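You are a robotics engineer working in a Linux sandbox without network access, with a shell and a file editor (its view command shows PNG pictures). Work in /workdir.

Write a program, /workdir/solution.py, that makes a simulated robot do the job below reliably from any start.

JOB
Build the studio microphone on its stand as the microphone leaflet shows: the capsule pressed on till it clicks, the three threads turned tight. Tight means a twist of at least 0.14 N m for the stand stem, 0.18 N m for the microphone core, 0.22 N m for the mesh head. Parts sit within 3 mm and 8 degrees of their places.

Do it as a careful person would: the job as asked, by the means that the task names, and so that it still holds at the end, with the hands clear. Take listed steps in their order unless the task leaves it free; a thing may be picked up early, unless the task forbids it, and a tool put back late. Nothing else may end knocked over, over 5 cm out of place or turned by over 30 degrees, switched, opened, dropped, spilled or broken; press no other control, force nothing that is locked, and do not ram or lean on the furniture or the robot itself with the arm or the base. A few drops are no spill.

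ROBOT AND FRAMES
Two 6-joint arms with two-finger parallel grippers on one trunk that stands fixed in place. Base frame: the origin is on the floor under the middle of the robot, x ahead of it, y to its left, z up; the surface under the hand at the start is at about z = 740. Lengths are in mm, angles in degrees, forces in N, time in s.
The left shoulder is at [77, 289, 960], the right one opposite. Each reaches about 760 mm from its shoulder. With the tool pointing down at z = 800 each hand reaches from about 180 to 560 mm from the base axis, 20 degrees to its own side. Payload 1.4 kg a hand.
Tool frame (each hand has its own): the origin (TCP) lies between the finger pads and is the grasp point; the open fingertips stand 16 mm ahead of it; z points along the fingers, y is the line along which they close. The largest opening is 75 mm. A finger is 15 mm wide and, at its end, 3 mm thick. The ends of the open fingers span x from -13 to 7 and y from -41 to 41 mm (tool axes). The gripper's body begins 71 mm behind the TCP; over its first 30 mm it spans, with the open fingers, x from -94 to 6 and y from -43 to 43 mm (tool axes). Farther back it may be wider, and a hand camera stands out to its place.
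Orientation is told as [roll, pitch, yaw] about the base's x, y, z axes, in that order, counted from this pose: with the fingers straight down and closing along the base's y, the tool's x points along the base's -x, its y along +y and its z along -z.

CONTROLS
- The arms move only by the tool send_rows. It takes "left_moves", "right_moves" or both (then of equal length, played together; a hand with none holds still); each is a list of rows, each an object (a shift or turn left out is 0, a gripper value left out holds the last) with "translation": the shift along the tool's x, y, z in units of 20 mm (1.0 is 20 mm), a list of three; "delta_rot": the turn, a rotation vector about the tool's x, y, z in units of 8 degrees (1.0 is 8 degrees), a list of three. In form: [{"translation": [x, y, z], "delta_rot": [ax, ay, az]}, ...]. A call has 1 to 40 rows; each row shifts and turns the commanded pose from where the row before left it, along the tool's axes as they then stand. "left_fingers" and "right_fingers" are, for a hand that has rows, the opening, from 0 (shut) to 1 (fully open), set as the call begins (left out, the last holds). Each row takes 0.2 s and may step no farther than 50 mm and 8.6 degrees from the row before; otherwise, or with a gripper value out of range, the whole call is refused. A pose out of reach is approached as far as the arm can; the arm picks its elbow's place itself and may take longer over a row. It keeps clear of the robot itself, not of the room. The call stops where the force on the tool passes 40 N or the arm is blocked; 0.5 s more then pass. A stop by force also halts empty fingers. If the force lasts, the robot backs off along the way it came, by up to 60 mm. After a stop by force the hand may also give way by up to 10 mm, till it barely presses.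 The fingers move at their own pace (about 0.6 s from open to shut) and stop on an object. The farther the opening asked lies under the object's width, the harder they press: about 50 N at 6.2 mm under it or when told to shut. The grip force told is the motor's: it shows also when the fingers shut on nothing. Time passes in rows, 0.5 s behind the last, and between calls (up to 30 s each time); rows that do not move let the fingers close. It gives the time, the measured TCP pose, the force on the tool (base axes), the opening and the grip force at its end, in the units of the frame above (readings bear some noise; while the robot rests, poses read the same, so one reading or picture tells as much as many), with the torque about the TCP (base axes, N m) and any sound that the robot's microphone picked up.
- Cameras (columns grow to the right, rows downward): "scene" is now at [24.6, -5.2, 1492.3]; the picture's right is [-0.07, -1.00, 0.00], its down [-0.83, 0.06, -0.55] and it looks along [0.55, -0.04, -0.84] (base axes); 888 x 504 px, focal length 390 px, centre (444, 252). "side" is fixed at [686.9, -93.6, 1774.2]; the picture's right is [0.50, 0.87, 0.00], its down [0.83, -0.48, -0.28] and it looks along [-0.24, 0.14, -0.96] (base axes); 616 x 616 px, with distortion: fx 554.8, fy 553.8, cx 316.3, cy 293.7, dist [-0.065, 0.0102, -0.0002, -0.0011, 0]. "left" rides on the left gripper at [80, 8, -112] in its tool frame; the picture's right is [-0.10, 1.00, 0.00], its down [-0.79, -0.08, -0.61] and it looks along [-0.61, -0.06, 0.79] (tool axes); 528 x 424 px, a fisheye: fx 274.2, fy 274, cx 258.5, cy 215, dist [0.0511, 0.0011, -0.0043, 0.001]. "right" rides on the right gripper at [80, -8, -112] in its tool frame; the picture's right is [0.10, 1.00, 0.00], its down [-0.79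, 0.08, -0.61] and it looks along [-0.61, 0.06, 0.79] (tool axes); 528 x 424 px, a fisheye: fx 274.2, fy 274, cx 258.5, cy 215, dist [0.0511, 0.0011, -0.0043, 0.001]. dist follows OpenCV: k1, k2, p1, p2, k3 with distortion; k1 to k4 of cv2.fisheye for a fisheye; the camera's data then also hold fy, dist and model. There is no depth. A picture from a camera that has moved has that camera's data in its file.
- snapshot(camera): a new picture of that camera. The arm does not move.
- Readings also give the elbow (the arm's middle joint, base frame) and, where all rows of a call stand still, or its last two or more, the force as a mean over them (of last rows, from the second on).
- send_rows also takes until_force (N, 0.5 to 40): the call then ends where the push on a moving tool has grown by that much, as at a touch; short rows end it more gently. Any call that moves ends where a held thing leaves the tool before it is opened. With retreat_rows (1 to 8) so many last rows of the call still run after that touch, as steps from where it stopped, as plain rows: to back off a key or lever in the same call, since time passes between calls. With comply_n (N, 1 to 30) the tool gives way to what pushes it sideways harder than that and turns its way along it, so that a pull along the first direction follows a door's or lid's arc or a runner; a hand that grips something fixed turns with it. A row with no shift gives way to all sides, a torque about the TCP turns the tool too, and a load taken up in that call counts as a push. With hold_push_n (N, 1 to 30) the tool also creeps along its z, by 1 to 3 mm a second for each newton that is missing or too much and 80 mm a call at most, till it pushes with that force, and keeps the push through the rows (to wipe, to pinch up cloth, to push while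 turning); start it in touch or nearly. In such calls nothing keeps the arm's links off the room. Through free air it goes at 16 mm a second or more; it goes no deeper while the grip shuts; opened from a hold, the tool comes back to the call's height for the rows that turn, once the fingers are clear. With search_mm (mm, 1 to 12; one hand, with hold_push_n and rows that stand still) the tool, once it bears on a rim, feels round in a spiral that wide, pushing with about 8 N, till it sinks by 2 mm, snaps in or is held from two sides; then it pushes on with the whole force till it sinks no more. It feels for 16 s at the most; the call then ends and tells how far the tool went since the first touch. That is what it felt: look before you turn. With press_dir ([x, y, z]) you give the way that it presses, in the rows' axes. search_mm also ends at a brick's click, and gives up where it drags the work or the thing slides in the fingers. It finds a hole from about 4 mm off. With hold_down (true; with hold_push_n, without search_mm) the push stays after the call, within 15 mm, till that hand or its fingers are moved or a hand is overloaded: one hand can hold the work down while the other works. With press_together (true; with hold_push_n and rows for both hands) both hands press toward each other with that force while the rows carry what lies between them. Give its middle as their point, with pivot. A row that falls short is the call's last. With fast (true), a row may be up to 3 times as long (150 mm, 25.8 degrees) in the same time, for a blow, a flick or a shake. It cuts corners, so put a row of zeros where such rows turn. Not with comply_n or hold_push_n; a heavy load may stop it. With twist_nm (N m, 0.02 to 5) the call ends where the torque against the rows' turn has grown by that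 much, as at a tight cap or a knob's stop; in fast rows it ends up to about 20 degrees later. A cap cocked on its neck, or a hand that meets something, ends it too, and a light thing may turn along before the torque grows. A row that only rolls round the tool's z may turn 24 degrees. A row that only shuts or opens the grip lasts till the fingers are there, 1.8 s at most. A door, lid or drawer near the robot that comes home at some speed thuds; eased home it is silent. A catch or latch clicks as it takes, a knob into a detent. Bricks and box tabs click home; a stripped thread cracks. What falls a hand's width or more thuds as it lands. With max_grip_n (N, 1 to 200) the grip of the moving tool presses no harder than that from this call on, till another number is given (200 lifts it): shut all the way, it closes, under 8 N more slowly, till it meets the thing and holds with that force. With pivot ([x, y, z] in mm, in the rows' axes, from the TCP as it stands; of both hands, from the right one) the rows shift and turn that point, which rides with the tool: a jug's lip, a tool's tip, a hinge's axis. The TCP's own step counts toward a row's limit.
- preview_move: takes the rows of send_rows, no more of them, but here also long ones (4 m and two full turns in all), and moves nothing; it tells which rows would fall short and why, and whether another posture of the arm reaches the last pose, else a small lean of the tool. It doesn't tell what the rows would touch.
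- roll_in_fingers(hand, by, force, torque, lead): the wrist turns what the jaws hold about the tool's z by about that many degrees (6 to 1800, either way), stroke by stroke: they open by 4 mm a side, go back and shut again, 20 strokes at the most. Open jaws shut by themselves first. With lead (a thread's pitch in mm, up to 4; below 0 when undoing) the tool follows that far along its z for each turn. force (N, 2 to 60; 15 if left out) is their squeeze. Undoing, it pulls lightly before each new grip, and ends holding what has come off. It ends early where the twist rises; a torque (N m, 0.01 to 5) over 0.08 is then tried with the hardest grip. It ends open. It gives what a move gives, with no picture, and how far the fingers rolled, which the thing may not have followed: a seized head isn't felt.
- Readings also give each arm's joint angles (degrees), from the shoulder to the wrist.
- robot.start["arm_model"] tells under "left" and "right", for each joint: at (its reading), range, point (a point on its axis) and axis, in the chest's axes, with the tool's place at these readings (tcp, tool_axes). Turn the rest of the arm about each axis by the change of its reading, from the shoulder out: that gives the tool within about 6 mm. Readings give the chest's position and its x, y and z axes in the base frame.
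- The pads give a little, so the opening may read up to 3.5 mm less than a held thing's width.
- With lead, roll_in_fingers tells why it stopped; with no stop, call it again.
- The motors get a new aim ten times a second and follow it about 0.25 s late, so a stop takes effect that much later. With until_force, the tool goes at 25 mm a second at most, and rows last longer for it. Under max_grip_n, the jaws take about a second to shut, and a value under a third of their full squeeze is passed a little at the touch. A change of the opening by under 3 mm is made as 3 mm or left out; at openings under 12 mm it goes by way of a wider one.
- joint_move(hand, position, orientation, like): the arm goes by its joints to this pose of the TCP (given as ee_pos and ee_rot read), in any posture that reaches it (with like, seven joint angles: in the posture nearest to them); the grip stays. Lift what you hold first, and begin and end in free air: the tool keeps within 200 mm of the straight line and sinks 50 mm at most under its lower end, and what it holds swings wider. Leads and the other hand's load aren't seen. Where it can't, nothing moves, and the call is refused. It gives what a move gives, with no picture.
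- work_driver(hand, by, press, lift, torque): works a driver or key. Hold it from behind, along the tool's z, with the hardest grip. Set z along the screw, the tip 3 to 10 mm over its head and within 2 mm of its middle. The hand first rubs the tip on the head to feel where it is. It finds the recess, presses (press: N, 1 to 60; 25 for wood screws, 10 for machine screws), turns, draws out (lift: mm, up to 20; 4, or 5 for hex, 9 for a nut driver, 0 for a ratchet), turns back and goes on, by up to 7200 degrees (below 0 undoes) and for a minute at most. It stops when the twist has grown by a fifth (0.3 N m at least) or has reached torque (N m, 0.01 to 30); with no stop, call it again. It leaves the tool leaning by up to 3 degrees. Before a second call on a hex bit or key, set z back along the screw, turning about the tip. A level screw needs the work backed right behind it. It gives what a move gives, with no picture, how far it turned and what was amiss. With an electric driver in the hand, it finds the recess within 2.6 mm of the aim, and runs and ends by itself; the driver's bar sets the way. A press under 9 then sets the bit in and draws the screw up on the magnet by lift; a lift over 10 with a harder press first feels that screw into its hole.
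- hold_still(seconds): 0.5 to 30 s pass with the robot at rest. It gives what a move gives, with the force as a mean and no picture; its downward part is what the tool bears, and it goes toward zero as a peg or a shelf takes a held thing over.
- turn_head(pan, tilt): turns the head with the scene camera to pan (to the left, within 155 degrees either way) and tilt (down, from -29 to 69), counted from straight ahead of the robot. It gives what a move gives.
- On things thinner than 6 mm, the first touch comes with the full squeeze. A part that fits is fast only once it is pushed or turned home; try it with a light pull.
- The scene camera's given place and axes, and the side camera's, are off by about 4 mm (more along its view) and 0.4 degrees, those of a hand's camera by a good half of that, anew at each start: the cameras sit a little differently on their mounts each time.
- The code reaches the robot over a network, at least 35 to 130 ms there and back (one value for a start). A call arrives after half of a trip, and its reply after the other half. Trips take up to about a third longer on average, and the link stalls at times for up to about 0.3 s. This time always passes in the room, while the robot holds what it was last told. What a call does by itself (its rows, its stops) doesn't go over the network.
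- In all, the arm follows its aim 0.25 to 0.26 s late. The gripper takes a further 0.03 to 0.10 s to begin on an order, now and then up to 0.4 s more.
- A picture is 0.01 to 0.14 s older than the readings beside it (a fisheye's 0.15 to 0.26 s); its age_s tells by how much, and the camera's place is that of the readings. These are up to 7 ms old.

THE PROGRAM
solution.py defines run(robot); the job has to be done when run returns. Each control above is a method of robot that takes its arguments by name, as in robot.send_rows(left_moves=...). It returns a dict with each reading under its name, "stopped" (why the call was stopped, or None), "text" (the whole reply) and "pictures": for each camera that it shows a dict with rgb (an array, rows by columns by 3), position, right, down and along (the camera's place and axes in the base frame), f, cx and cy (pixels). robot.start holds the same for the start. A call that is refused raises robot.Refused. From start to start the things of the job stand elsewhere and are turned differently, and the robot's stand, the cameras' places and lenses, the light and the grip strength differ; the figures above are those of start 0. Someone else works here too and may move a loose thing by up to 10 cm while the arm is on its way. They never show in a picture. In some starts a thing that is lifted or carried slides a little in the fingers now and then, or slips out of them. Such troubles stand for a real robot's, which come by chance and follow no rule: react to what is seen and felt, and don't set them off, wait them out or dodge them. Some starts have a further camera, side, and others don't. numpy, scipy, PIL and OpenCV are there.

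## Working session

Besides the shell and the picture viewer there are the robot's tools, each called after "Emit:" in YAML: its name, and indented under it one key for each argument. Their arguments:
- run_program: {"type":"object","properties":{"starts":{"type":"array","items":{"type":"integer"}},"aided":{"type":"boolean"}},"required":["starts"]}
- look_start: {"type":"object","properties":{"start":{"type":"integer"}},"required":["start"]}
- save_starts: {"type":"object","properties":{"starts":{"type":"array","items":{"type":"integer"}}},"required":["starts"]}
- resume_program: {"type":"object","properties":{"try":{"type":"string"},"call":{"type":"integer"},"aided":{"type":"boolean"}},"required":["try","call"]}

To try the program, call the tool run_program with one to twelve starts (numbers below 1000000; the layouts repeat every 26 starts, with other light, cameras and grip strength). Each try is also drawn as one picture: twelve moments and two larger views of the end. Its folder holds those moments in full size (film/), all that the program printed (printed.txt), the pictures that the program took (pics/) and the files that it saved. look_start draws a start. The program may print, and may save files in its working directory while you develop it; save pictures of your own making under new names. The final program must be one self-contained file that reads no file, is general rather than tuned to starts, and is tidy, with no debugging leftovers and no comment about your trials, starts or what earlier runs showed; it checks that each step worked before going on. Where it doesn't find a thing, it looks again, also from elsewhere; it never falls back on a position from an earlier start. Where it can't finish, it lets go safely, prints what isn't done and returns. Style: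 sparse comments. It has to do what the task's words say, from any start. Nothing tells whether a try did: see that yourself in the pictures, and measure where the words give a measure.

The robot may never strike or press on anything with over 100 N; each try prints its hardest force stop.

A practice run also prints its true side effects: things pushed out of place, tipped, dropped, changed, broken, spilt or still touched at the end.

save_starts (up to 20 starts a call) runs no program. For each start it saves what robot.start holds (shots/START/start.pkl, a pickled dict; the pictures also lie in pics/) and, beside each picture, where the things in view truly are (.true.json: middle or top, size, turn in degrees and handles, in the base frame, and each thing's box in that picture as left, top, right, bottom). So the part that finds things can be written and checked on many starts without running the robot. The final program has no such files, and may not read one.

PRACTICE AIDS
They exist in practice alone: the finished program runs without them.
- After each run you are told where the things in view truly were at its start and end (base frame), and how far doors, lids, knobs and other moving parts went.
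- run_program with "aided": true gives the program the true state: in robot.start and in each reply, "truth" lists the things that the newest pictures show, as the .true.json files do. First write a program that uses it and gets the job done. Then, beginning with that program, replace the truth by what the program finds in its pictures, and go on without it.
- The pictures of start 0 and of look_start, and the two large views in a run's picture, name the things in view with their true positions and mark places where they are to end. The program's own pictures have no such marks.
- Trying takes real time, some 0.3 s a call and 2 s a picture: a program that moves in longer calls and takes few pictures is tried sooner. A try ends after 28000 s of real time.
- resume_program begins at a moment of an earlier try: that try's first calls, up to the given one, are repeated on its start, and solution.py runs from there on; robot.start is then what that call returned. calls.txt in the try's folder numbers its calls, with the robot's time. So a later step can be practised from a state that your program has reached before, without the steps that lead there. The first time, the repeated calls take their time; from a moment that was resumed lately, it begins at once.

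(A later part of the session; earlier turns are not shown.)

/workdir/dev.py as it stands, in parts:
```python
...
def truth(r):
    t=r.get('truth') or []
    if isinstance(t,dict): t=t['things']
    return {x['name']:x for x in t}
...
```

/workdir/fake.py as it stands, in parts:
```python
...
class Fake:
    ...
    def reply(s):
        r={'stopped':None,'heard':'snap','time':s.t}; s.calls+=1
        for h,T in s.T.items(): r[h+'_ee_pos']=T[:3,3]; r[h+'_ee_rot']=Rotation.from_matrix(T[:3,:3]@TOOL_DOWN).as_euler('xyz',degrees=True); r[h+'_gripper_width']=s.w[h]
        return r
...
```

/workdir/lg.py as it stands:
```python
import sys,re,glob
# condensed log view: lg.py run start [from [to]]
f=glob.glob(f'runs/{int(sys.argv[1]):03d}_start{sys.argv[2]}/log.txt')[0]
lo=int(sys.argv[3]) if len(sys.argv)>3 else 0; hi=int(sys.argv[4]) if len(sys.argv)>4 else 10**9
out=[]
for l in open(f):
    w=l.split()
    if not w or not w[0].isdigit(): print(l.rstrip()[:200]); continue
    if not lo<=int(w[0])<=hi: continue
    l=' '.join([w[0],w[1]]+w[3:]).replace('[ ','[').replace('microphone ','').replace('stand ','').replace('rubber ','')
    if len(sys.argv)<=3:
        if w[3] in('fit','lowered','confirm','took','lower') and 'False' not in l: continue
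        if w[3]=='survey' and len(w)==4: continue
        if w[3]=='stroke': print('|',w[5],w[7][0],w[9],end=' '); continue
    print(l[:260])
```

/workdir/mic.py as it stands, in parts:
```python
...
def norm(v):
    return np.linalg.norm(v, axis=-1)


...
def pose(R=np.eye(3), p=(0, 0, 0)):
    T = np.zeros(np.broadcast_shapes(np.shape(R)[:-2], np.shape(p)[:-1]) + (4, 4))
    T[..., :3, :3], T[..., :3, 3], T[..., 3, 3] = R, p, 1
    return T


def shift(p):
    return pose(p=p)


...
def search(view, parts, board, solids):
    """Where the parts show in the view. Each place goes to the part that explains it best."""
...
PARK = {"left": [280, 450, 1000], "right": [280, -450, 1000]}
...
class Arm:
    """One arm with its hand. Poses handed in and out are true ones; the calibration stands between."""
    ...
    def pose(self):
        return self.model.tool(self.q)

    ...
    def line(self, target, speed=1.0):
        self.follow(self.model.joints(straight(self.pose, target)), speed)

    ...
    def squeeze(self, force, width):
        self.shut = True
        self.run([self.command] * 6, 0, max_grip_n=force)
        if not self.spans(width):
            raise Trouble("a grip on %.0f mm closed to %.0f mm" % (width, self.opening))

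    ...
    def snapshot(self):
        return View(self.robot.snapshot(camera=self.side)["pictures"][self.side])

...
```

Emit:
run_program:
  starts: [21,3,5,7,9,11,12,14]
  aided: true

```text
start 21: the program ran to its end; ended at 1660 s after 732 calls; force stops 0; side effects: none; picture: runs/045_start21/film.png
truly, at the start (base frame, mm): rubber damper middle [401.0, -98.0, 757.0], turned -85.0 degrees; microphone sleeve middle [529.0, 215.0, 776.0], turned -176.0 degrees; trim ring middle [415.0, -270.0, 756.0], turned 116.0 degrees; pop shield middle [592.0, -310.0, 852.0], turned -90.0 degrees; stand stem middle [447.0, 232.0, 764.0], turned -97.0 degrees; microphone core middle [409.0, 16.0, 772.0], turned -22.0 degrees; microphone capsule middle [679.0, -259.0, 752.0], turned 93.0 degrees; mesh head middle [477.0, -189.0, 775.0], turned 114.0 degrees; microphone stand base middle [530.0, -70.0, 768.0], turned -90.0 degrees; microphone work board middle [520.0, -70.0, 754.0], turned -90.0 degrees; folded orange t-shirt middle [513.0, -510.0, 771.0], turned -89.0 degrees; folded orange t-shirt middle [523.0, -506.0, 750.0], turned -91.0 degrees
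truly, at the end (base frame, mm): rubber damper middle [531.0, -69.0, 821.0], turned -106.0 degrees; microphone sleeve middle [530.0, -69.0, 868.0], turned 154.0 degrees; trim ring middle [530.0, -69.0, 897.0], turned 133.0 degrees; pop shield middle [476.0, -68.0, 866.0], turned -91.0 degrees; stand stem middle [530.0, -69.0, 805.0], turned 19.0 degrees; microphone core middle [530.0, -69.0, 872.0], turned -174.0 degrees; microphone capsule middle [530.0, -69.0, 919.0], turned -159.0 degrees; mesh head middle [530.0, -69.0, 924.0], turned 116.0 degrees; folded orange t-shirt middle [513.0, -510.0, 771.0], turned -89.0 degrees; folded orange t-shirt middle [523.0, -506.0, 750.0], turned -91.0 degrees; yellow block middle [565.0, 658.0, 752.0], turned -86.0 degrees
The microphone is built.
calls 732 sim 1660 real 2457 cpu 194 MB 371

start 3: the program ran to its end; ended at 2531 s after 975 calls; force stops 0; side effects: mic core on the floor; picture: runs/045_start3/film.png
truly, at the start (base frame, mm): rubber damper middle [518.0, 292.0, 757.0], turned 176.0 degrees; microphone sleeve middle [408.0, 30.0, 776.0], turned -56.0 degrees; trim ring middle [411.0, -249.0, 756.0], turned 107.0 degrees; pop shield middle [592.0, -210.0, 852.0], turned -90.0 degrees; stand stem middle [499.0, 363.0, 752.0], turned 108.0 degrees; microphone core middle [421.0, 284.0, 772.0], turned -14.0 degrees; microphone capsule middle [439.0, -88.0, 762.0], turned -124.0 degrees; mesh head middle [704.0, -128.0, 762.0], turned 93.0 degrees; microphone stand base middle [530.0, 30.0, 768.0], turned -90.0 degrees; microphone work board middle [520.0, 30.0, 754.0], turned -90.0 degrees; folded orange t-shirt middle [513.0, -410.0, 771.0], turned -89.0 degrees; folded orange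 t-shirt middle [523.0, -406.0, 750.0], turned -91.0 degrees
truly, at the end (base frame, mm): rubber damper middle [530.0, 30.0, 821.0], turned 146.0 degrees; microphone sleeve middle [408.0, 30.0, 776.0], turned -56.0 degrees; trim ring middle [411.0, -249.0, 756.0], turned 107.0 degrees; pop shield middle [593.0, -210.0, 852.0], turned -90.0 degrees; stand stem middle [530.0, 30.0, 805.0], turned 44.0 degrees; microphone core middle [57.0, 264.0, 20.0], turned -89.0 degrees; microphone capsule middle [439.0, -88.0, 762.0], turned -124.0 degrees; mesh head middle [704.0, -128.0, 762.0], turned 93.0 degrees; folded orange t-shirt middle [513.0, -410.0, 771.0], turned -89.0 degrees; folded orange t-shirt middle [523.0, -406.0, 750.0], turned -91.0 degrees; earplug case middle [530.0, -695.0, 749.0], turned -2.0 degrees
Trouble with the stand stem: a move of the left hand fell short (stopped in row 6 (left hand): the held thing left the tool; the commanded pose is now the measured one).
Trouble with the microphone core: a move of the left hand fell short (stopped in row 7 (left hand): the held thing left the tool; the commanded pose is now the measured one).
Trouble with the microphone core: the microphone core is not to be found.
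Trouble with the microphone core: the microphone core is not to be found.
Trouble with the microphone core: the microphone core is not to be found.
Trouble with the microphone core: the microphone core is not to be found.
Trouble with the microphone core: the microphone core is not to be found.
Not done: the microphone core could not be fitted. Still to fit: microphone core, sleeve, trim ring, capsule, mesh head, pop shield.
calls 975 sim 2531 real 3214 cpu 885 MB 516

start 5: the program ran to its end; ended at 1603 s after 714 calls; force stops 0; side effects: none; picture: runs/045_start5/film.png
truly, at the start (base frame, mm): rubber damper middle [336.0, 171.0, 757.0], turned 116.0 degrees; microphone sleeve middle [646.0, 93.0, 761.0], turned 94.0 degrees; trim ring middle [385.0, -354.0, 756.0], turned -176.0 degrees; pop shield middle [542.0, -310.0, 852.0], turned -90.0 degrees; stand stem middle [380.0, -96.0, 764.0], turned -50.0 degrees; microphone core middle [483.0, -266.0, 772.0], turned 124.0 degrees; microphone capsule middle [424.0, -237.0, 762.0], turned 31.0 degrees; mesh head middle [571.0, -201.0, 775.0], turned -164.0 degrees; microphone stand base middle [480.0, -70.0, 768.0], turned -90.0 degrees; microphone work board middle [470.0, -70.0, 754.0], turned -90.0 degrees; folded orange t-shirt middle [463.0, -510.0, 771.0], turned -89.0 degrees; folded orange t-shirt middle [473.0, -506.0, 750.0], turned -91.0 degrees
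truly, at the end (base frame, mm): rubber damper middle [481.0, -69.0, 821.0], turned 75.0 degrees; microphone sleeve middle [480.0, -69.0, 868.0], turned 89.0 degrees; trim ring middle [480.0, -69.0, 897.0], turned -169.0 degrees; pop shield middle [426.0, -68.0, 866.0], turned -91.0 degrees; stand stem middle [480.0, -69.0, 805.0], turned -135.0 degrees; microphone core middle [480.0, -69.0, 872.0], turned -170.0 degrees; microphone capsule middle [480.0, -69.0, 919.0], turned 44.0 degrees; mesh head middle [480.0, -69.0, 924.0], turned -155.0 degrees; folded orange t-shirt middle [463.0, -510.0, 771.0], turned -89.0 degrees; folded orange t-shirt middle [473.0, -506.0, 750.0], turned -91.0 degrees; yellow block middle [515.0, 658.0, 752.0], turned -86.0 degrees; red block middle [593.0, 658.0, 765.0], turned -95.0 degrees
The microphone is built.
calls 714 sim 1603 real 2315 cpu 209 MB 412

start 7: the program ran to its end; ended at 1368 s after 625 calls; force stops 0; side effects: none; picture: runs/045_start7/film.png
truly, at the start (base frame, mm): rubber damper middle [423.0, 175.0, 757.0], turned 180.0 degrees; microphone sleeve middle [485.0, 122.0, 776.0], turned -148.0 degrees; trim ring middle [538.0, -298.0, 756.0], turned -80.0 degrees; pop shield middle [492.0, -260.0, 852.0], turned -90.0 degrees; stand stem middle [387.0, 327.0, 752.0], turned -137.0 degrees; microphone core middle [317.0, 87.0, 772.0], turned -46.0 degrees; microphone capsule middle [533.0, -144.0, 762.0], turned 151.0 degrees; mesh head middle [549.0, -35.0, 775.0], turned -69.0 degrees; folded orange t-shirt middle [413.0, -460.0, 771.0], turned -89.0 degrees; microphone stand base middle [430.0, -20.0, 768.0], turned -90.0 degrees; microphone work board middle [420.0, -20.0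, 754.0], turned -90.0 degrees; folded orange t-shirt middle [423.0, -456.0, 750.0], turned -91.0 degrees; earplug case middle [430.0, -745.0, 749.0], turned -2.0 degrees
truly, at the end (base frame, mm): rubber damper middle [430.0, -19.0, 821.0], turned 154.0 degrees; microphone sleeve middle [430.0, -19.0, 868.0], turned -168.0 degrees; trim ring middle [430.0, -19.0, 897.0], turned 7.0 degrees; pop shield middle [375.0, -18.0, 866.0], turned -90.0 degrees; stand stem middle [430.0, -19.0, 805.0], turned -52.0 degrees; microphone core middle [430.0, -19.0, 872.0], turned 152.0 degrees; microphone capsule middle [430.0, -19.0, 919.0], turned 166.0 degrees; mesh head middle [430.0, -19.0, 924.0], turned -72.0 degrees; folded orange t-shirt middle [413.0, -460.0, 771.0], turned -89.0 degrees; folded orange t-shirt middle [423.0, -456.0, 750.0], turned -91.0 degrees; yellow block middle [465.0, 708.0, 752.0], turned -86.0 degrees; earplug case middle [430.0, -745.0, 749.0], turned -2.0 degrees; red block middle [543.0, 708.0, 765.0], turned -95.0 degrees; orange t-shirt middle [665.0, -506.0, 778.0], its own corners (two of the hem, then the upper outer ends) [[653.0, -525.0, 745.0], [662.0, -473.0, 746.0], [636.0, -417.0, 745.0], [726.0, -555.0, 745.0]], the middle of its top edge [658.0, -480.0, 813.0], 18% lying open
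The microphone is built.
calls 625 sim 1368 real 2045 cpu 187 MB 378

start 9: the program ran to its end; ended at 1510 s after 708 calls; force stops 0; side effects: none; picture: runs/045_start9/film.png
truly, at the start (base frame, mm): rubber damper middle [431.0, 344.0, 757.0], turned 2.0 degrees; microphone sleeve middle [403.0, 181.0, 776.0], turned 84.0 degrees; trim ring middle [399.0, 8.0, 756.0], turned 44.0 degrees; pop shield middle [592.0, -160.0, 852.0], turned -90.0 degrees; stand stem middle [605.0, 393.0, 764.0], turned -176.0 degrees; microphone core middle [497.0, 378.0, 771.0], turned 175.0 degrees; microphone capsule middle [465.0, -84.0, 762.0], turned 39.0 degrees; mesh head middle [651.0, 192.0, 775.0], turned -177.0 degrees; microphone stand base middle [530.0, 80.0, 768.0], turned -90.0 degrees; microphone work board middle [520.0, 80.0, 754.0], turned -90.0 degrees
truly, at the end (base frame, mm): rubber damper middle [530.0, 80.0, 821.0], turned -29.0 degrees; microphone sleeve middle [530.0, 80.0, 868.0], turned 80.0 degrees; trim ring middle [530.0, 80.0, 897.0], turned 52.0 degrees; pop shield middle [476.0, 81.0, 866.0], turned -91.0 degrees; stand stem middle [530.0, 80.0, 805.0], turned 178.0 degrees; microphone core middle [530.0, 80.0, 872.0], turned 132.0 degrees; microphone capsule middle [530.0, 80.0, 919.0], turned 51.0 degrees; mesh head middle [530.0, 80.0, 924.0], turned 162.0 degrees; folded orange t-shirt middle [513.0, -360.0, 771.0], turned -89.0 degrees; folded orange t-shirt middle [523.0, -356.0, 750.0], turned -91.0 degrees; earplug case middle [530.0, -645.0, 749.0], turned -2.0 degrees
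The microphone is built.
calls 708 sim 1510 real 2241 cpu 171 MB 412

start 11: the program ran to its end; ended at 1673 s after 744 calls; force stops 0; side effects: none; picture: runs/045_start11/film.png
truly, at the start (base frame, mm): rubber damper middle [280.0, 202.0, 755.0], turned 87.0 degrees; microphone sleeve middle [541.0, 252.0, 776.0], turned -133.0 degrees; trim ring middle [279.0, 39.0, 754.0], turned 47.0 degrees; pop shield middle [492.0, -260.0, 852.0], turned -90.0 degrees; stand stem middle [271.0, 253.0, 755.0], turned -129.0 degrees; microphone core middle [343.0, 131.0, 772.0], turned -48.0 degrees; microphone capsule middle [375.0, -193.0, 762.0], turned 25.0 degrees; mesh head middle [578.0, -157.0, 763.0], turned 22.0 degrees; microphone stand base middle [430.0, -20.0, 768.0], turned -90.0 degrees; microphone work board middle [420.0, -20.0, 754.0], turned -90.0 degrees
truly, at the end (base frame, mm): rubber damper middle [431.0, -18.0, 821.0], turned -34.0 degrees; microphone sleeve middle [431.0, -19.0, 868.0], turned 168.0 degrees; trim ring middle [431.0, -18.0, 897.0], turned 127.0 degrees; pop shield middle [376.0, -17.0, 866.0], turned -89.0 degrees; stand stem middle [431.0, -18.0, 805.0], turned -153.0 degrees; microphone core middle [431.0, -18.0, 872.0], turned 147.0 degrees; microphone capsule middle [431.0, -18.0, 919.0], turned 41.0 degrees; mesh head middle [431.0, -18.0, 924.0], turned 41.0 degrees; folded orange t-shirt middle [413.0, -460.0, 771.0], turned -89.0 degrees; folded orange t-shirt middle [423.0, -455.0, 750.0], turned -91.0 degrees; yellow block middle [465.0, 708.0, 752.0], turned -86.0 degrees; earplug case middle [430.0, -745.0, 749.0], turned -2.0 degrees; red block middle [543.0, 708.0, 765.0],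 turned -95.0 degrees; orange t-shirt middle [665.0, -505.0, 778.0], its own corners (two of the hem, then the upper outer ends) [[653.0, -524.0, 745.0], [663.0, -473.0, 746.0], [636.0, -417.0, 745.0], [727.0, -555.0, 745.0]], the middle of its top edge [658.0, -480.0, 813.0], 18% lying open
The microphone is built.
calls 744 sim 1673 real 2407 cpu 191 MB 380

start 12: the program ran to its end; ended at 1602 s after 721 calls; force stops 0; side effects: none; picture: runs/045_start12/film.png
truly, at the start (base frame, mm): rubber damper middle [355.0, -49.0, 757.0], turned 1.0 degrees; microphone sleeve middle [528.0, 185.0, 776.0], turned -111.0 degrees; trim ring middle [387.0, -289.0, 756.0], turned 150.0 degrees; pop shield middle [542.0, -260.0, 852.0], turned -90.0 degrees; stand stem middle [577.0, 115.0, 764.0], turned -126.0 degrees; microphone core middle [385.0, 191.0, 772.0], turned 59.0 degrees; microphone capsule middle [513.0, -188.0, 762.0], turned 37.0 degrees; mesh head middle [635.0, -112.0, 763.0], turned 43.0 degrees; microphone stand base middle [480.0, -20.0, 768.0], turned -90.0 degrees; microphone work board middle [470.0, -20.0, 754.0], turned -90.0 degrees; folded orange t-shirt middle [463.0, -460.0, 771.0], turned -89.0 degrees; folded orange t-shirt middle [473.0, -456.0, 750.0], turned -91.0 degrees
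truly, at the end (base frame, mm): rubber damper middle [481.0, -19.0, 821.0], turned -4.0 degrees; microphone sleeve middle [481.0, -20.0, 868.0], turned -132.0 degrees; trim ring middle [480.0, -19.0, 897.0], turned -177.0 degrees; pop shield middle [426.0, -19.0, 866.0], turned -90.0 degrees; stand stem middle [481.0, -19.0, 805.0], turned -160.0 degrees; microphone core middle [481.0, -19.0, 872.0], turned -58.0 degrees; microphone capsule middle [481.0, -19.0, 919.0], turned 55.0 degrees; mesh head middle [481.0, -19.0, 924.0], turned 49.0 degrees; folded orange t-shirt middle [463.0, -460.0, 771.0], turned -89.0 degrees; folded orange t-shirt middle [473.0, -456.0, 750.0], turned -91.0 degrees; yellow block middle [515.0, 708.0, 752.0], turned -86.0 degrees; earplug case middle [480.0, -745.0, 749.0], turned -2.0 degrees
Trouble with the microphone core: a move of the left hand fell short (out of reach).
The microphone is built.
calls 721 sim 1602 real 2185 cpu 186 MB 399

start 14: the program ran to its end; ended at 1580 s after 721 calls; force stops 0; side effects: none; picture: runs/045_start14/film.png
truly, at the start (base frame, mm): rubber damper middle [633.0, 55.0, 757.0], turned 4.0 degrees; microphone sleeve middle [461.0, 91.0, 776.0], turned -133.0 degrees; trim ring middle [430.0, -332.0, 756.0], turned -172.0 degrees; pop shield middle [592.0, -360.0, 852.0], turned -90.0 degrees; stand stem middle [390.0, 116.0, 764.0], turned -3.0 degrees; microphone core middle [402.0, -49.0, 772.0], turned 97.0 degrees; microphone capsule middle [530.0, -270.0, 762.0], turned 106.0 degrees; mesh head middle [691.0, -313.0, 763.0], turned 75.0 degrees; microphone stand base middle [530.0, -120.0, 768.0], turned -90.0 degrees; microphone work board middle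 [520.0, -120.0, 754.0], turned -90.0 degrees; yellow block middle [565.0, 608.0, 752.0], turned -86.0 degrees; red block middle [643.0, 608.0, 765.0], turned -95.0 degrees
truly, at the end (base frame, mm): rubber damper middle [531.0, -118.0, 821.0], turned -1.0 degrees; microphone sleeve middle [530.0, -119.0, 868.0], turned -159.0 degrees; trim ring middle [530.0, -119.0, 897.0], turned -149.0 degrees; pop shield middle [476.0, -118.0, 866.0], turned -91.0 degrees; stand stem middle [530.0, -119.0, 805.0], turned 138.0 degrees; microphone core middle [530.0, -119.0, 872.0], turned 116.0 degrees; microphone capsule middle [530.0, -119.0, 919.0], turned 119.0 degrees; mesh head middle [530.0, -119.0, 924.0], turned 113.0 degrees; folded orange t-shirt middle [513.0, -560.0, 771.0], turned -89.0 degrees; folded orange t-shirt middle [523.0, -556.0, 750.0], turned -91.0 degrees; yellow block middle [565.0, 608.0, 752.0], turned -86.0 degrees
The microphone is built.
calls 721 sim 1580 real 2317 cpu 179 MB 376
```

```bash
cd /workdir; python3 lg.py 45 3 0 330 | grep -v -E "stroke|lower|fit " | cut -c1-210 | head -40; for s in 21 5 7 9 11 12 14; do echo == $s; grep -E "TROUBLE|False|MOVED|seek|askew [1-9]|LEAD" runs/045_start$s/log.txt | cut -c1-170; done
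```

```text
5 4 survey stem:None
17 36 seek stem err [0. -0.3 0.4] 3deg
19 46 confirm stem True e0.87 c0.70 s152 err [-0.6 0.5 0.1] 1deg TRUE [499. 363. 752.] y108 t90
19 46 plan stem left lean 95 w 24 [34.5 0. 9.6] cost 0.2 spin 185 askew 0 (array([409.1, 98.4, 764. ]), array([0.7, 0.7, 0. ]))
22 56 confirm stem True e0.87 c0.55 s144 err [-0.6 0.4 0.1] 0deg TRUE [499. 363. 752.] y108 t90
27 71 took stem w 22.3 lean 95.1 [35. 0. 14.9] F 27.0
28 73 !! None stopped in row 6 (left hand): the held thing left the tool; the commanded pose is now the measured one
29 75 TROUBLE a move of the left hand fell short (stopped in row 6 (left hand): the held thing left the tool; the commanded pose is now the measured one) < halt run follow rise pick fetch
29 75 PRINT Trouble with the stem: a move of the left hand fell short (stopped in row 6 (left hand): the held thing left the tool; the commanded pose is now the measured one).
29 75 withdraw
37 86 survey stem:None
48 118 survey stem:None
72 166 seek stem err [-0.4 -0. 0. ] 1deg
74 180 confirm stem True e0.84 c0.80 s147 err [-0.9 0.2 0. ] 0deg TRUE [494. 371. 752.] y109 t90
74 180 plan stem left lean 110 w 24 [24.9 0. 1. ] cost 0.0 spin 180 askew 0 (array([409.1, 98.4, 764. ]), array([0.7, 0.7, 0. ]))
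77 190 confirm stem True e0.90 c0.66 s148 err [-1.1 0.1 0.1] 0deg TRUE [494. 371. 752.] y109 t90
80 199 took stem w 22.7 lean 109.9 [25.1 0. 0.9] F 27.0
92 222 confirm stem True e0.92 c1.11 s169 err [-0.3 2.2 0.1] 0deg TRUE [426. 112. 764.] y135 t90
92 222 plan stem left lean 60 w 24 [9.7 0. 15.3] cost 0.1 spin 180 askew 0 None
94 227 confirm stem True e1.03 c1.07 s163 err [-0.5 2.4 0.5] 1deg TRUE [426. 112. 764.] y135 t90
99 241 took stem w 23.0 lean 60.1 [8.9 0. 15.9] F 27.2
113 279 felt stem 1 [-1. -0.5 -2.4] w 23.0
120 288 reach left stem lean 25 [15.5 0. 34.1] 24.0
234 516 DONE stem TRUE [0. 0. 0.] y44 t0 real 697
239 527 survey
241 540 confirm damper True e1.26 c2.12 s220 err [-0. -0.1 -0. ] 0deg TRUE [518. 292. 757.] y176 t0
241 540 plan damper left lean 25 w 34 [6. 0. 18.7] cost 1.4 spin 0 askew 0 None
244 546 confirm damper True e1.30 c1.96 s212 err [-0.1 -0. -0. ] 0deg TRUE [518. 292. 757.] y176 t0
247 555 took damper w 31.3 lean 24.9 [5.4 0. 18.9] F 15.9
258 584 felt damper 2 [-1. -0.9 -5.8] w 32.8
273 605 DONE damper TRUE [0. 0. 0.] y146 t0 real 844
278 617 survey
280 629 confirm core True e0.88 c0.68 s289 err [-1.5 -0.8 -0. ] 13deg TRUE [421. 284. 772.] y-14 t94
280 629 plan core left lean 60 w 35 [40.9 0. 33.3] cost 0.0 spin 180 askew 0 None
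282 635 confirm core True e0.77 c0.87 s249 err [-1.5 -0.7 -0. ] 13deg TRUE [421. 284. 772.] y-14 t94
285 643 took core w 35.3 lean 60.0 [41.6 0. 33.3] F 27.3
286 646 !! thud stopped in row 7 (left hand): the held thing left the tool; the commanded pose is now the measured one
287 648 TROUBLE a move of the left hand fell short (stopped in row 7 (left hand): the held thing left the tool; the commanded pose is now the measured one) < halt run follow rise pick fetch
287 648 PRINT Trouble with the core: a move of the left hand fell short (stopped in row 7 (left hand): the held thing left the tool; the commanded pose is now the measured one).
287 648 withdraw
== 21
  17   36   60 seek stand stem err [1.5 0.7 0.2] 2deg
  17   36   67 seek capsule err [-0.2 -0.8  0.6] 2deg
  64  162  230    LEAD at park left [-0.2  0.  -1.   1.3  0.9  0.3]
  81  199  276   stroke right 160.0 160.0 False M 0.18 w 23.0
  92  222  304   stroke right 160.0 320.0 False M 0.09 w 23.2
 104  243  334   stroke right 160.0 480.0 False M 0.16 w 22.8
 114  263  361   stroke right 160.0 640.0 False M 0.11 w 23.0
 125  284  394   stroke right 160.0 800.0 False M 0.25 w 23.2
 137  308  427   stroke right 160.0 960.0 False M 0.11 w 23.0
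 279  627  971   stroke right 125.0 125.0 False M 0.02 w 35.0
 289  647 1003   stroke right 125.0 250.0 False M 0.05 w 35.0
 298  664 1028   stroke right 125.0 375.0 False M 0.01 w 35.0
 308  684 1056   stroke right 125.0 500.0 False M 0.09 w 35.0
 318  704 1085   stroke right 125.0 625.0 False M 0.05 w 35.0
 327  722 1117   stroke right 125.0 750.0 False M 0.07 w 35.2
 337  742 1151   stroke right 125.0 875.0 False M -0.06 w 34.8
 346  759 1184   stroke right 125.0 1000.0 False M 0.05 w 35.2
 479 1073 1727 plan capsule right lean 130 w 25 [5.2 0.  4.5] cost 0.1 spin 175 askew 21 (array([ 403.1, -149.4,  764.5]), array([0., 1., 0.]))
 585 1348 2058   stroke right 120.0 120.0 False M -0.04 w 43.5
 594 1367 2077   stroke right 120.0 240.0 False M -0.07 w 43.8
 603 1387 2100   stroke right 120.0 360.0 False M -0.04 w 43.5
 612 1407 2125   stroke right 120.0 480.0 False M -0.02 w 43.5
 621 1427 2149   stroke right 120.0 600.0 False M 0.07 w 43.8
 630 1446 2177   stroke right 120.0 720.0 False M 0.16 w 43.5
 639 1466 2205   stroke right 120.0 840.0 False M 0.06 w 43.5
 648 1486 2232   stroke right 120.0 960.0 False M 0.16 w 43.2
 662 1510 2269   stroke right 120.0 1080.0 False M 0.25 w 43.2
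== 5
  17   33   56 seek stand stem err [-1.1  1.9  0.8] 2deg
  92  214  286   stroke right 220.0 220.0 False M 0.06 w 23.1
 105  241  312   stroke right 220.0 440.0 False M 0.08 w 22.5
 118  268  341   stroke right 220.0 660.0 False M 0.06 w 22.5
 131  294  375   stroke right 220.0 880.0 False M 0.07 w 22.8
 276  620  860   stroke right 220.0 220.0 False M 0.08 w 35.1
 288  644  904   stroke right 220.0 440.0 False M 0.08 w 35.1
 301  671  950   stroke right 220.0 660.0 False M 0.07 w 35.1
 313  694  998   stroke right 220.0 880.0 False M 0.07 w 34.8
 376  847 1236    LEAD at park left [ 0.5  0.5 -1.4  1.2 -0.4 -0.3]
 422  948 1399    LEAD at park right [-0.1  0.9 -1.3  1.  -0.7  0. ]
 520 1192 1774    MOVED mesh head [571.0, -201.0, 775.0] [491.0, -204.0, 775.0]
 521 1192 1777 confirm mesh head False e0.05 c-1.87 s-163 err [80.   3.   0.3] 2deg TRUE [ 491. -204.  775.] y-164 t0
 578 1327 1943   stroke right 215.0 215.0 False M 0.35 w 43.5
 591 1354 1973   stroke right 215.0 430.0 False M 0.17 w 42.9
 605 1382 2019   stroke right 215.0 645.0 False M 0.15 w 42.9
 618 1409 2065   stroke right 215.0 860.0 False M 0.13 w 43.2
 635 1439 2106   stroke right 215.0 1075.0 False M 0.23 w 42.9
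 711 1600 2313    LEAD at park right [ 0.3  0.7 -1.2  0.9 -0.1 -0.1]
== 7
  17   33   71 seek stand stem err [-0.7 -1.7  1.1] 7deg
  68  154  233   stroke left 220.0 220.0 False M 0.02 w 22.8
  81  180  264   stroke left 220.0 440.0 False M 0.14 w 22.8
  94  206  293   stroke left 220.0 660.0 False M 0.07 w 22.3
 107  232  324   stroke left 220.0 880.0 False M 0.12 w 22.8
 187  392  553    LEAD at park left [-0.2  0.1 -0.8  1.   0.1  0.1]
 228  495  719    LEAD at park left [-0.7  0.4 -2.2  2.4  2.   0.6]
 243  522  758   stroke right 220.0 220.0 False M 0.08 w 35.2
 255  546  793   stroke right 220.0 440.0 False M 0.05 w 35.2
 268  572  839   stroke right 220.0 660.0 False M 0.07 w 35.0
 280  597  895   stroke right 220.0 880.0 False M 0.08 w 34.9
 500 1108 1719   stroke right 220.0 220.0 False M 0.09 w 44.4
 513 1136 1762   stroke right 220.0 440.0 False M 0.02 w 43.7
 526 1162 1807   stroke right 220.0 660.0 False M 0.06 w 43.0
 539 1189 1849   stroke right 220.0 880.0 False M 0.09 w 44.2
== 9
  17   32   54 seek stand stem err [-6.5 -1.  -0.1] 7deg
  76  173  244   stroke left 220.0 220.0 False M -0.03 w 22.7
  88  196  275   stroke left 220.0 440.0 False M 0.10 w 22.7
 101  222  308   stroke left 220.0 660.0 False M 0.02 w 22.4
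 114  249  338   stroke left 220.0 880.0 False M 0.05 w 22.7
 140  284  383   stroke left 220.0 1100.0 False M 0.24 w 22.4
 167  335  440    LEAD at park left [ 0.4 -0.8  1.  -0.5 -0.1 -0.3]
 169  340  444    LEAD at park right [-0.3  0.  -1.2  1.   0.2  0.4]
 264  562  797   stroke left 135.0 135.0 False M 0.09 w 35.0
 274  582  828   stroke left 135.0 270.0 False M 0.14 w 35.0
 284  602  865   stroke left 135.0 405.0 False M 0.04 w 35.0
 294  622  906   stroke left 135.0 540.0 False M 0.13 w 35.0
 303  639  944   stroke left 135.0 675.0 False M 0.16 w 35.0
 313  660  983   stroke left 135.0 810.0 False M -0.00 w 35.0
 322  677 1021   stroke left 135.0 945.0 False M 0.06 w 35.0
 337  700 1071   stroke left 135.0 1080.0 False M 0.15 w 35.0
 409  855 1326    LEAD at park left [ 0.3  0.5 -1.   1.1  0.4 -0. ]
 555 1206 1878   stroke left 125.0 125.0 False M 0.17 w 43.1
 565 1226 1900   stroke left 125.0 250.0 False M 0.10 w 43.4
 575 1246 1919   stroke left 125.0 375.0 False M -0.04 w 43.7
 585 1266 1939   stroke left 125.0 500.0 False M 0.15 w 44.2
 595 1286 1960   stroke left 125.0 625.0 False M 0.09 w 44.2
 605 1306 1982   stroke left 125.0 750.0 False M 0.11 w 44.2
 615 1326 2007   stroke left 125.0 875.0 False M 0.19 w 43.7
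 625 1345 2038   stroke left 125.0 1000.0 False M 0.19 w 43.1
== 11
  17   34   62 seek stand stem err [-1.4 -0.2  0.1] 23deg
  75  186  264   stroke left 220.0 220.0 False M 0.08 w 22.4
  87  210  288   stroke left 220.0 440.0 False M 0.12 w 22.8
  99  234  313   stroke left 220.0 660.0 False M 0.09 w 22.8
 112  261  343   stroke left 220.0 880.0 False M 0.11 w 22.4
 320  775 1191   stroke left 220.0 220.0 False M 0.02 w 35.3
 333  802 1237   stroke left 220.0 440.0 False M 0.09 w 35.0
 345  826 1278   stroke left 220.0 660.0 False M 0.06 w 35.0
 358  854 1324   stroke left 220.0 880.0 False M 0.10 w 35.3
 441 1031 1587    LEAD at park left [ 0.3 -0.1 -0.9  1.   0.9 -0.2]
 578 1367 2017   stroke right 195.0 195.0 False M 0.08 w 42.9
 590 1392 2045   stroke right 195.0 390.0 False M 0.12 w 44.1
 602 1418 2075   stroke right 195.0 585.0 False M 0.10 w 42.9
 614 1444 2111   stroke right 195.0 780.0 False M 0.08 w 44.5
== 12
  17   34   71 seek stand stem err [-0.7  0.7  0.1] 1deg
  96  229  302   stroke right 215.0 215.0 False M 0.08 w 23.0
 109  256  334   stroke right 215.0 430.0 False M 0.04 w 23.0
 121  280  362   stroke right 215.0 645.0 False M 0.06 w 22.5
 133  305  395   stroke right 215.0 860.0 False M 0.03 w 22.5
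 150  335  436   stroke right 215.0 1075.0 False M 0.24 w 22.5
 272  616  842   stroke right 160.0 160.0 False M 0.05 w 35.3
 283  640  883   stroke right 160.0 320.0 False M 0.10 w 35.1
 294  662  917   stroke right 160.0 480.0 False M 0.08 w 35.0
 304  683  951   stroke right 160.0 640.0 False M 0.03 w 35.0
 315  706  993   stroke right 160.0 800.0 False M 0.08 w 34.9
 325  726 1031   stroke right 160.0 960.0 False M 0.04 w 34.9
 354  779 1113   TROUBLE a move of the left hand fell short (out of reach) < halt run follow travel face attend
 441  974 1388    LEAD at park left [-0.1  0.1 -1.3  1.6  0.8 -0.1]
 582 1320 1867   stroke right 130.0 130.0 False M 0.11 w 43.1
 592 1341 1887   stroke right 130.0 260.0 False M 0.08 w 43.8
 601 1360 1905   stroke right 130.0 390.0 False M 0.05 w 44.2
 611 1380 1927   stroke right 130.0 520.0 False M 0.01 w 43.3
 620 1398 1945   stroke right 130.0 650.0 False M 0.09 w 43.7
 629 1416 1967   stroke right 130.0 780.0 False M 0.07 w 44.2
 638 1434 1990   stroke right 130.0 910.0 False M -0.06 w 43.3
 647 1451 2016   stroke right 130.0 1040.0 False M 0.06 w 43.7
== 14
  17   33   55 seek stand stem err [-1.2  0.5  3.5] 7deg
  56  133  204    LEAD at park left [-0.4 -0.4 -0.8  1.5  1.4  0.5]
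  73  165  245   stroke right 220.0 220.0 False M 0.09 w 22.6
  86  192  278   stroke right 220.0 440.0 False M 0.06 w 22.9
  99  218  307   stroke right 220.0 660.0 False M 0.09 w 22.4
 112  245  338   stroke right 220.0 880.0 False M 0.07 w 22.6
 270  613  926    LEAD at park left [-1.4  0.6 -3.   3.3  2.6  1.5]
 284  639  965   stroke right 155.0 155.0 False M 0.10 w 34.8
 294  659 1001   stroke right 155.0 310.0 False M 0.03 w 34.8
 305  681 1035   stroke right 155.0 465.0 False M 0.05 w 34.8
 315  701 1071   stroke right 155.0 620.0 False M -0.01 w 35.1
 326  723 1110   stroke right 155.0 775.0 False M -0.07 w 35.1
 337  745 1151   stroke right 155.0 930.0 False M 0.08 w 35.1
 353  771 1199   stroke right 155.0 1085.0 False M 0.27 w 35.1
 382  839 1296    LEAD at park left [ 0.2 -0.9  1.  -0.1  0.3 -0.2]
 566 1271 1938   stroke right 130.0 130.0 False M 0.01 w 43.2
 576 1291 1959   stroke right 130.0 260.0 False M 0.06 w 44.2
 586 1312 1978   stroke right 130.0 390.0 False M 0.07 w 43.7
 596 1332 2001   stroke right 130.0 520.0 False M 0.10 w 43.4
 606 1353 2029   stroke right 130.0 650.0 False M 0.14 w 44.2
 616 1374 2056   stroke right 130.0 780.0 False M 0.14 w 43.7
 626 1394 2080   stroke right 130.0 910.0 False M 0.18 w 43.2
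 636 1414 2109   stroke right 130.0 1040.0 False M -0.06 w 44.2
```

View /workdir/runs/045_start3/film.png

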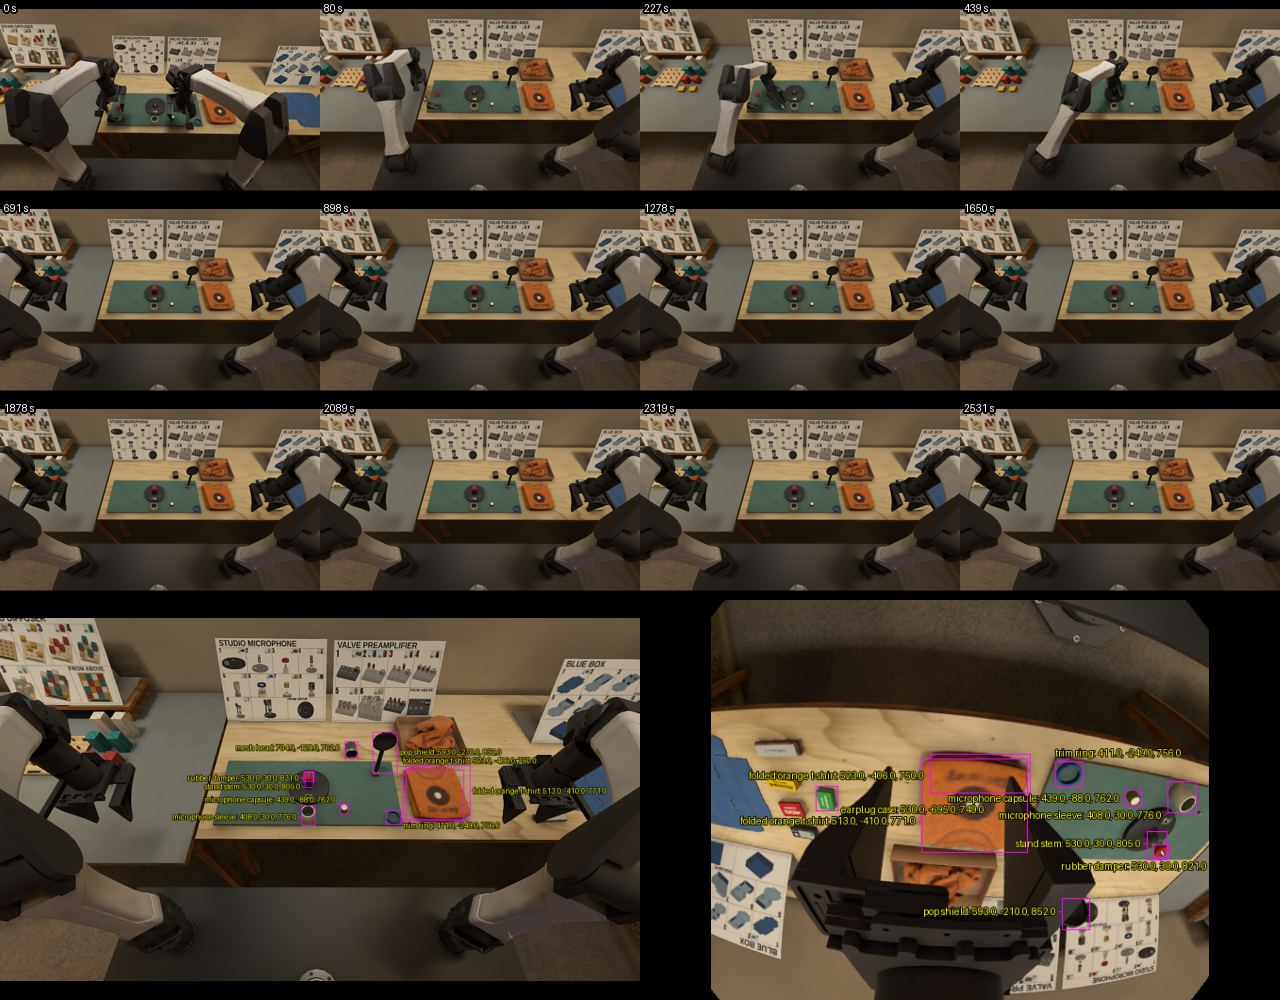

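```bash
cd /workdir; for f in runs/0{34,35,36,37,38,39,42,43,45}_start*/log.txt; do grep -n -E "left the tool|slipped" $f 2>/dev/null | grep -E '!!|slipped' | grep -v PRINT | while IFS=: read n rest; do echo "== $f"; head -$n $f | grep -E "plan|took|confirm" | tail -4 | grep -v confirm | cut -c1-150; echo "$rest" | cut -c1-110;  head -$n $f | grep confirm | tail -1 | grep -o "TRUE.*"; tail -n +$n $f | grep -m1 "confirm.*True" | grep -o "TRUE.*"; done; done 2>/dev/null; grep -E "core" runs/043_start3/log.txt | grep -E "plan|took|confirm" | cut -c1-150; echo; grep -h "took" runs/04[35]_start*/log.txt | wc -l; python3 - <<'E'
import glob,re,numpy as np
for f in sorted(glob.glob('/workdir/runs/04[35]_start*/log.txt')):
    pl=None
    for l in open(f):
        m=re.search(r'plan (.*?) (left|right) lean (\S+) w \S+ \[(.*?)\]',l)
        if m: pl=(m[1],np.array(m[4].split(),float),float(m[3]))
        m=re.search(r'took (.*?) w (\S+) lean (\S+) \[(.*?)\]',l)
        if m and pl and pl[0]==m[1]:
            d=np.array(m[4].split(),float)-pl[1]
            if np.linalg.norm(d)>2.5: print(f[14:26],l.split()[0],m[1],d.round(1),pl[2],m[3])
            pl=None
E
```

```text
== runs/034_start6/log.txt
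 625 1076 plan mesh head right lean 30 w 45 [14.   0.  28.1] cost 0.0 spin 40 None
 638 1108 took mesh head w 43.2 lean 30.1 [15.8 -0.  27.1] F 21.1
 781 1336    !! None stopped in row 3 (left hand): the held thing left the tool; the commanded pose is now the
TRUE [549.   7. 775.] y-93 t0
TRUE [ 493. -210.  852.] y-90 t2
== runs/034_start6/log.txt
 625 1076 plan mesh head right lean 30 w 45 [14.   0.  28.1] cost 0.0 spin 40 None
 638 1108 took mesh head w 43.2 lean 30.1 [15.8 -0.  27.1] F 21.1
 782 1337    !! None stopped in row 1 (left hand): the held thing left the tool; the commanded pose is now the
TRUE [549.   7. 775.] y-93 t0
TRUE [ 493. -210.  852.] y-90 t2
== runs/038_start0/log.txt
 575 1228 1185 plan mesh head left lean 40 w 45 [16.   0.  26.7] cost 0.0 spin 300 None
 586 1260 1201 took mesh head w 43.2 lean 40.2 [18.9  0.  28. ] F 24.1
 722 1517 1447    !! None stopped in row 1 (right hand): the held thing left the tool; the commanded pose is n
TRUE [ 401. -216.  775.] y12 t0
TRUE [ 543. -310.  852.] y-90 t2
== runs/038_start13/log.txt
  19   43   62 plan stand stem left lean -60 w 24 [-33.2   0.   28.3] cost 0.3 spin 90 (array([398. , 141.6, 752. ]), array([0., 0., 1.]))
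  26   64   75 took stand stem w 22.5 lean -60.1 [-33.3  -0.   29. ] F 26.0
  28   69   79    !! None stopped in row 5 (left hand): the held thing left the tool; the commanded pose is no
TRUE [532. 119. 764.] y-143 t90
TRUE [545. 140. 783.] y-55 t0
== runs/038_start3/log.txt
 199  411  438 took rubber damper w 32.0 lean 50.0 [ 8.   0.  16.9] F 10.6
 322  653  760 plan rubber damper right lean 50 w 34 [ 8.5  0.  17.3] cost 1.6 spin 30 None
 335  691  802    !! thud stopped in row 7 (left hand): the held thing left the tool; the commanded pose is no
TRUE [279. 453. 976.] y161 t51
TRUE [475. 188. 757.] y158 t0
== runs/039_start19/log.txt
 390  887 1101 plan pop shield right lean 70 w 14 [77.2  0.  39.4] cost 0.2 spin 0 None
 399  910 1120 took pop shield w 13.1 lean 70.0 [77.5  0.  38.6] F 30.1
 402  918 1128 withdraw      ~~~~~~~~~~~~~~^^^^ |   File "/workdir/mic.py", line 1322, in fingers |     self.r
TRUE [ 643. -310.  852.] y-90 t2
== runs/039_start19/log.txt
 390  887 1101 plan pop shield right lean 70 w 14 [77.2  0.  39.4] cost 0.2 spin 0 None
 399  910 1120 took pop shield w 13.1 lean 70.0 [77.5  0.  38.6] F 30.1
    raise Trouble("the %s slipped in the fingers" % self.part.name)
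TRUE [ 643. -310.  852.] y-90 t2
== runs/039_start19/log.txt
 390  887 1101 plan pop shield right lean 70 w 14 [77.2  0.  39.4] cost 0.2 spin 0 None
 399  910 1120 took pop shield w 13.1 lean 70.0 [77.5  0.  38.6] F 30.1
mic.Trouble: the rubber damper slipped in the fingers
TRUE [ 643. -310.  852.] y-90 t2
== runs/039_start3/log.txt
 410  910 1130 plan pop shield right lean 60 w 14 [70.4  0.  50.3] cost 0.2 spin 0 None
 419  932 1147 took pop shield w 13.3 lean 60.0 [69.8  0.  50.7] F 26.4
 422  941 1154 withdraw      ~~~~~~~~~~~~~~^^^^ |   File "/workdir/mic.py", line 1322, in fingers |     self.r
TRUE [ 593. -210.  852.] y-90 t2
== runs/039_start3/log.txt
 410  910 1130 plan pop shield right lean 60 w 14 [70.4  0.  50.3] cost 0.2 spin 0 None
 419  932 1147 took pop shield w 13.3 lean 60.0 [69.8  0.  50.7] F 26.4
    raise Trouble("the %s slipped in the fingers" % self.part.name)
TRUE [ 593. -210.  852.] y-90 t2
== runs/039_start3/log.txt
 410  910 1130 plan pop shield right lean 60 w 14 [70.4  0.  50.3] cost 0.2 spin 0 None
 419  932 1147 took pop shield w 13.3 lean 60.0 [69.8  0.  50.7] F 26.4
mic.Trouble: the rubber damper slipped in the fingers
TRUE [ 593. -210.  852.] y-90 t2
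== runs/042_start6/log.txt
  35   81  106 plan stand stem left lean 60 w 24 [27.1  0.  25.3] cost 0.0 spin 180 None
  40   93  116 took stand stem w 22.4 lean 59.8 [26.5  0.  26. ] F 27.1
  41   95  118    !! None stopped in row 6 (left hand): the held thing left the tool; the commanded pose is no
TRUE [325. 222. 764.] y-136 t90
TRUE [330. 216. 764.] y-136 t90
== runs/043_start2/log.txt
 239  569  742 plan microphone core left lean 60 w 35 [40.9  0.  33.3] cost 0.0 spin 180 None
 246  588  759 took microphone core w 35.1 lean 60.0 [40.9  0.  33.5] F 30.6
 248  594  765    !! None stopped in row 6 (left hand): the held thing left the tool; the commanded pose is no
TRUE [400. 325. 770.] y-153 t90
TRUE [434. 270. 772.] y-125 t94
== runs/043_start3/log.txt
1116 2696 3050 plan capsule right lean -105 w 25 [-4.5  0.  10.7] cost 0.5 spin 345 (array([420.9, -74. , 764.5]), array([-0.7,  0.7,  0. ]))
1123 2725 3073 took capsule w 20.9 lean -104.9 [-4.4  0.  10.4] F 26.8
1124 2729 3077    !! None stopped in row 9 (right hand): the held thing left the tool; the commanded pose is n
TRUE [530.  30. 919.] y-110 t0
== runs/045_start3/log.txt
  19   46   89 plan stand stem left lean 95 w 24 [34.5  0.   9.6] cost 0.2 spin 185 askew 0 (array([409.1,  98.4, 764. ]), array([0.7, 0.7, 0. ]))
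  27   71  117 took stand stem w 22.3 lean 95.1 [35.   0.  14.9] F 27.0
  28   73  119    !! None stopped in row 6 (left hand): the held thing left the tool; the commanded pose is no
TRUE [499. 363. 752.] y108 t90
TRUE [494. 371. 752.] y109 t90
== runs/045_start3/log.txt
 280  629  880 plan microphone core left lean 60 w 35 [40.9  0.  33.3] cost 0.0 spin 180 askew 0 None
 285  643  899 took microphone core w 35.3 lean 60.0 [41.6  0.  33.3] F 27.3
 286  646  904    !! thud stopped in row 7 (left hand): the held thing left the tool; the commanded pose is no
TRUE [421. 284. 772.] y-14 t94
 233  534  645 confirm microphone core True err [-1.8 -1.1 -0.2] 13deg TRUE [421. 284. 772.] y-14 t94
 233  534  645 plan microphone core left lean 60 w 35 [40.9  0.  33.3] cost 0.0 spin 180 None
 235  540  653 confirm microphone core True err [-1.7 -1.  -0.2] 13deg TRUE [421. 284. 772.] y-14 t94
 239  551  662 took microphone core w 35.3 lean 59.8 [41.4  0.  33.6] F 29.0

146
043_start10/ 28 stand stem [-2.4  0.  -2. ] 115.0 115.0
043_start10/ 504 mesh head [-3.   0.  -3.7] 30.0 29.9
043_start23/ 493 capsule [1.8 0.  1.9] 30.0 30.2
045_start3/l 27 stand stem [0.5 0.  5.3] 95.0 95.1
```

```bash
cd /workdir; sed -n 283,288p runs/045_start3/calls.txt; cat > solution.py <<'E'
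import sys
sys.path.insert(0,'/workdir')
from dev import *
FORCE=50
def run(robot):
    arms=[]; arms+=[Arm(robot,s,arms) for s in PARK]; a=arms[0]
    def show(t):
        c=truth(a.reply).get('microphone core',{}); print(t,a.pose[:3,3],'w %.1f F %.1f'%(a.opening,a.reply['left_gripper_force']),c.get('centre'),a.reply['left_wrist_force'])
    show('start'); a.squeeze(FORCE,35); show('shut')
    try:
        a.line(shift(45*Z)@a.pose,0.5); show('up')
        a.line(shift(60*Z)@a.pose,0.5); show('up')
    except Trouble as e: print(e)
    print(truth(robot.snapshot(camera='left')).get('microphone core',{}).get('centre'),truth(robot.snapshot(camera='scene')).get('microphone core',{}).get('centre'))
E
```

```text
283 639.2 s send_rows
284 640.7 s send_rows
285 643.3 s send_rows
286 646.4 s send_rows
287 648.5 s hold_still
288 649.8 s send_rows
```

Emit:
resume_program:
  try: "045_start3"
  call: 284
  aided: true

```text
start 3: the program ran to its end; ended at 648 s after 5 calls; force stops 0; side effects: none; picture: runs/046_start3/film.png
truly, at the start (base frame, mm): rubber damper middle [518.0, 292.0, 757.0], turned 176.0 degrees; microphone sleeve middle [408.0, 30.0, 776.0], turned -56.0 degrees; trim ring middle [411.0, -249.0, 756.0], turned 107.0 degrees; pop shield middle [592.0, -210.0, 852.0], turned -90.0 degrees; stand stem middle [499.0, 363.0, 752.0], turned 108.0 degrees; microphone core middle [421.0, 284.0, 772.0], turned -14.0 degrees; microphone capsule middle [439.0, -88.0, 762.0], turned -124.0 degrees; mesh head middle [704.0, -128.0, 762.0], turned 93.0 degrees; microphone stand base middle [530.0, 30.0, 768.0], turned -90.0 degrees; microphone work board middle [520.0, 30.0, 754.0], turned -90.0 degrees; folded orange t-shirt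 middle [513.0, -410.0, 771.0], turned -89.0 degrees; folded orange t-shirt middle [523.0, -406.0, 750.0], turned -91.0 degrees
truly, at the end (base frame, mm): rubber damper middle [530.0, 30.0, 821.0], turned 146.0 degrees; microphone sleeve middle [408.0, 30.0, 776.0], turned -56.0 degrees; trim ring middle [411.0, -249.0, 756.0], turned 107.0 degrees; pop shield middle [593.0, -210.0, 852.0], turned -90.0 degrees; stand stem middle [530.0, 30.0, 805.0], turned 44.0 degrees; microphone core middle [469.0, 273.0, 772.0], turned 0.0 degrees; microphone capsule middle [439.0, -88.0, 762.0], turned -124.0 degrees; mesh head middle [704.0, -128.0, 762.0], turned 93.0 degrees; microphone stand base middle [530.0, 30.0, 768.0], turned -90.0 degrees; microphone work board middle [520.0, 30.0, 754.0], turned -90.0 degrees; folded orange t-shirt middle [513.0, -410.0, 771.0], turned -89.0 degrees; folded orange t-shirt middle [523.0, -406.0, 750.0], turned -91.0 degrees; earplug case middle [530.0, -695.0, 749.0], turned -2.0 degrees
start [423.9 277.1 779.4] w 47.9 F 0.0 [421.0, 284.0, 772.0] [1.4, -1.0, 0.6]
shut [423.9 277.  779.4] w 34.9 F 54.4 [421.0, 284.0, 772.0] [-1.3, 1.0, 1.0]
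a move of the left hand fell short (stopped in row 7 (left hand): the held thing left the tool; the commanded pose is now the measured one)
[469.0, 273.0, 772.0] [469.0, 273.0, 772.0]
```

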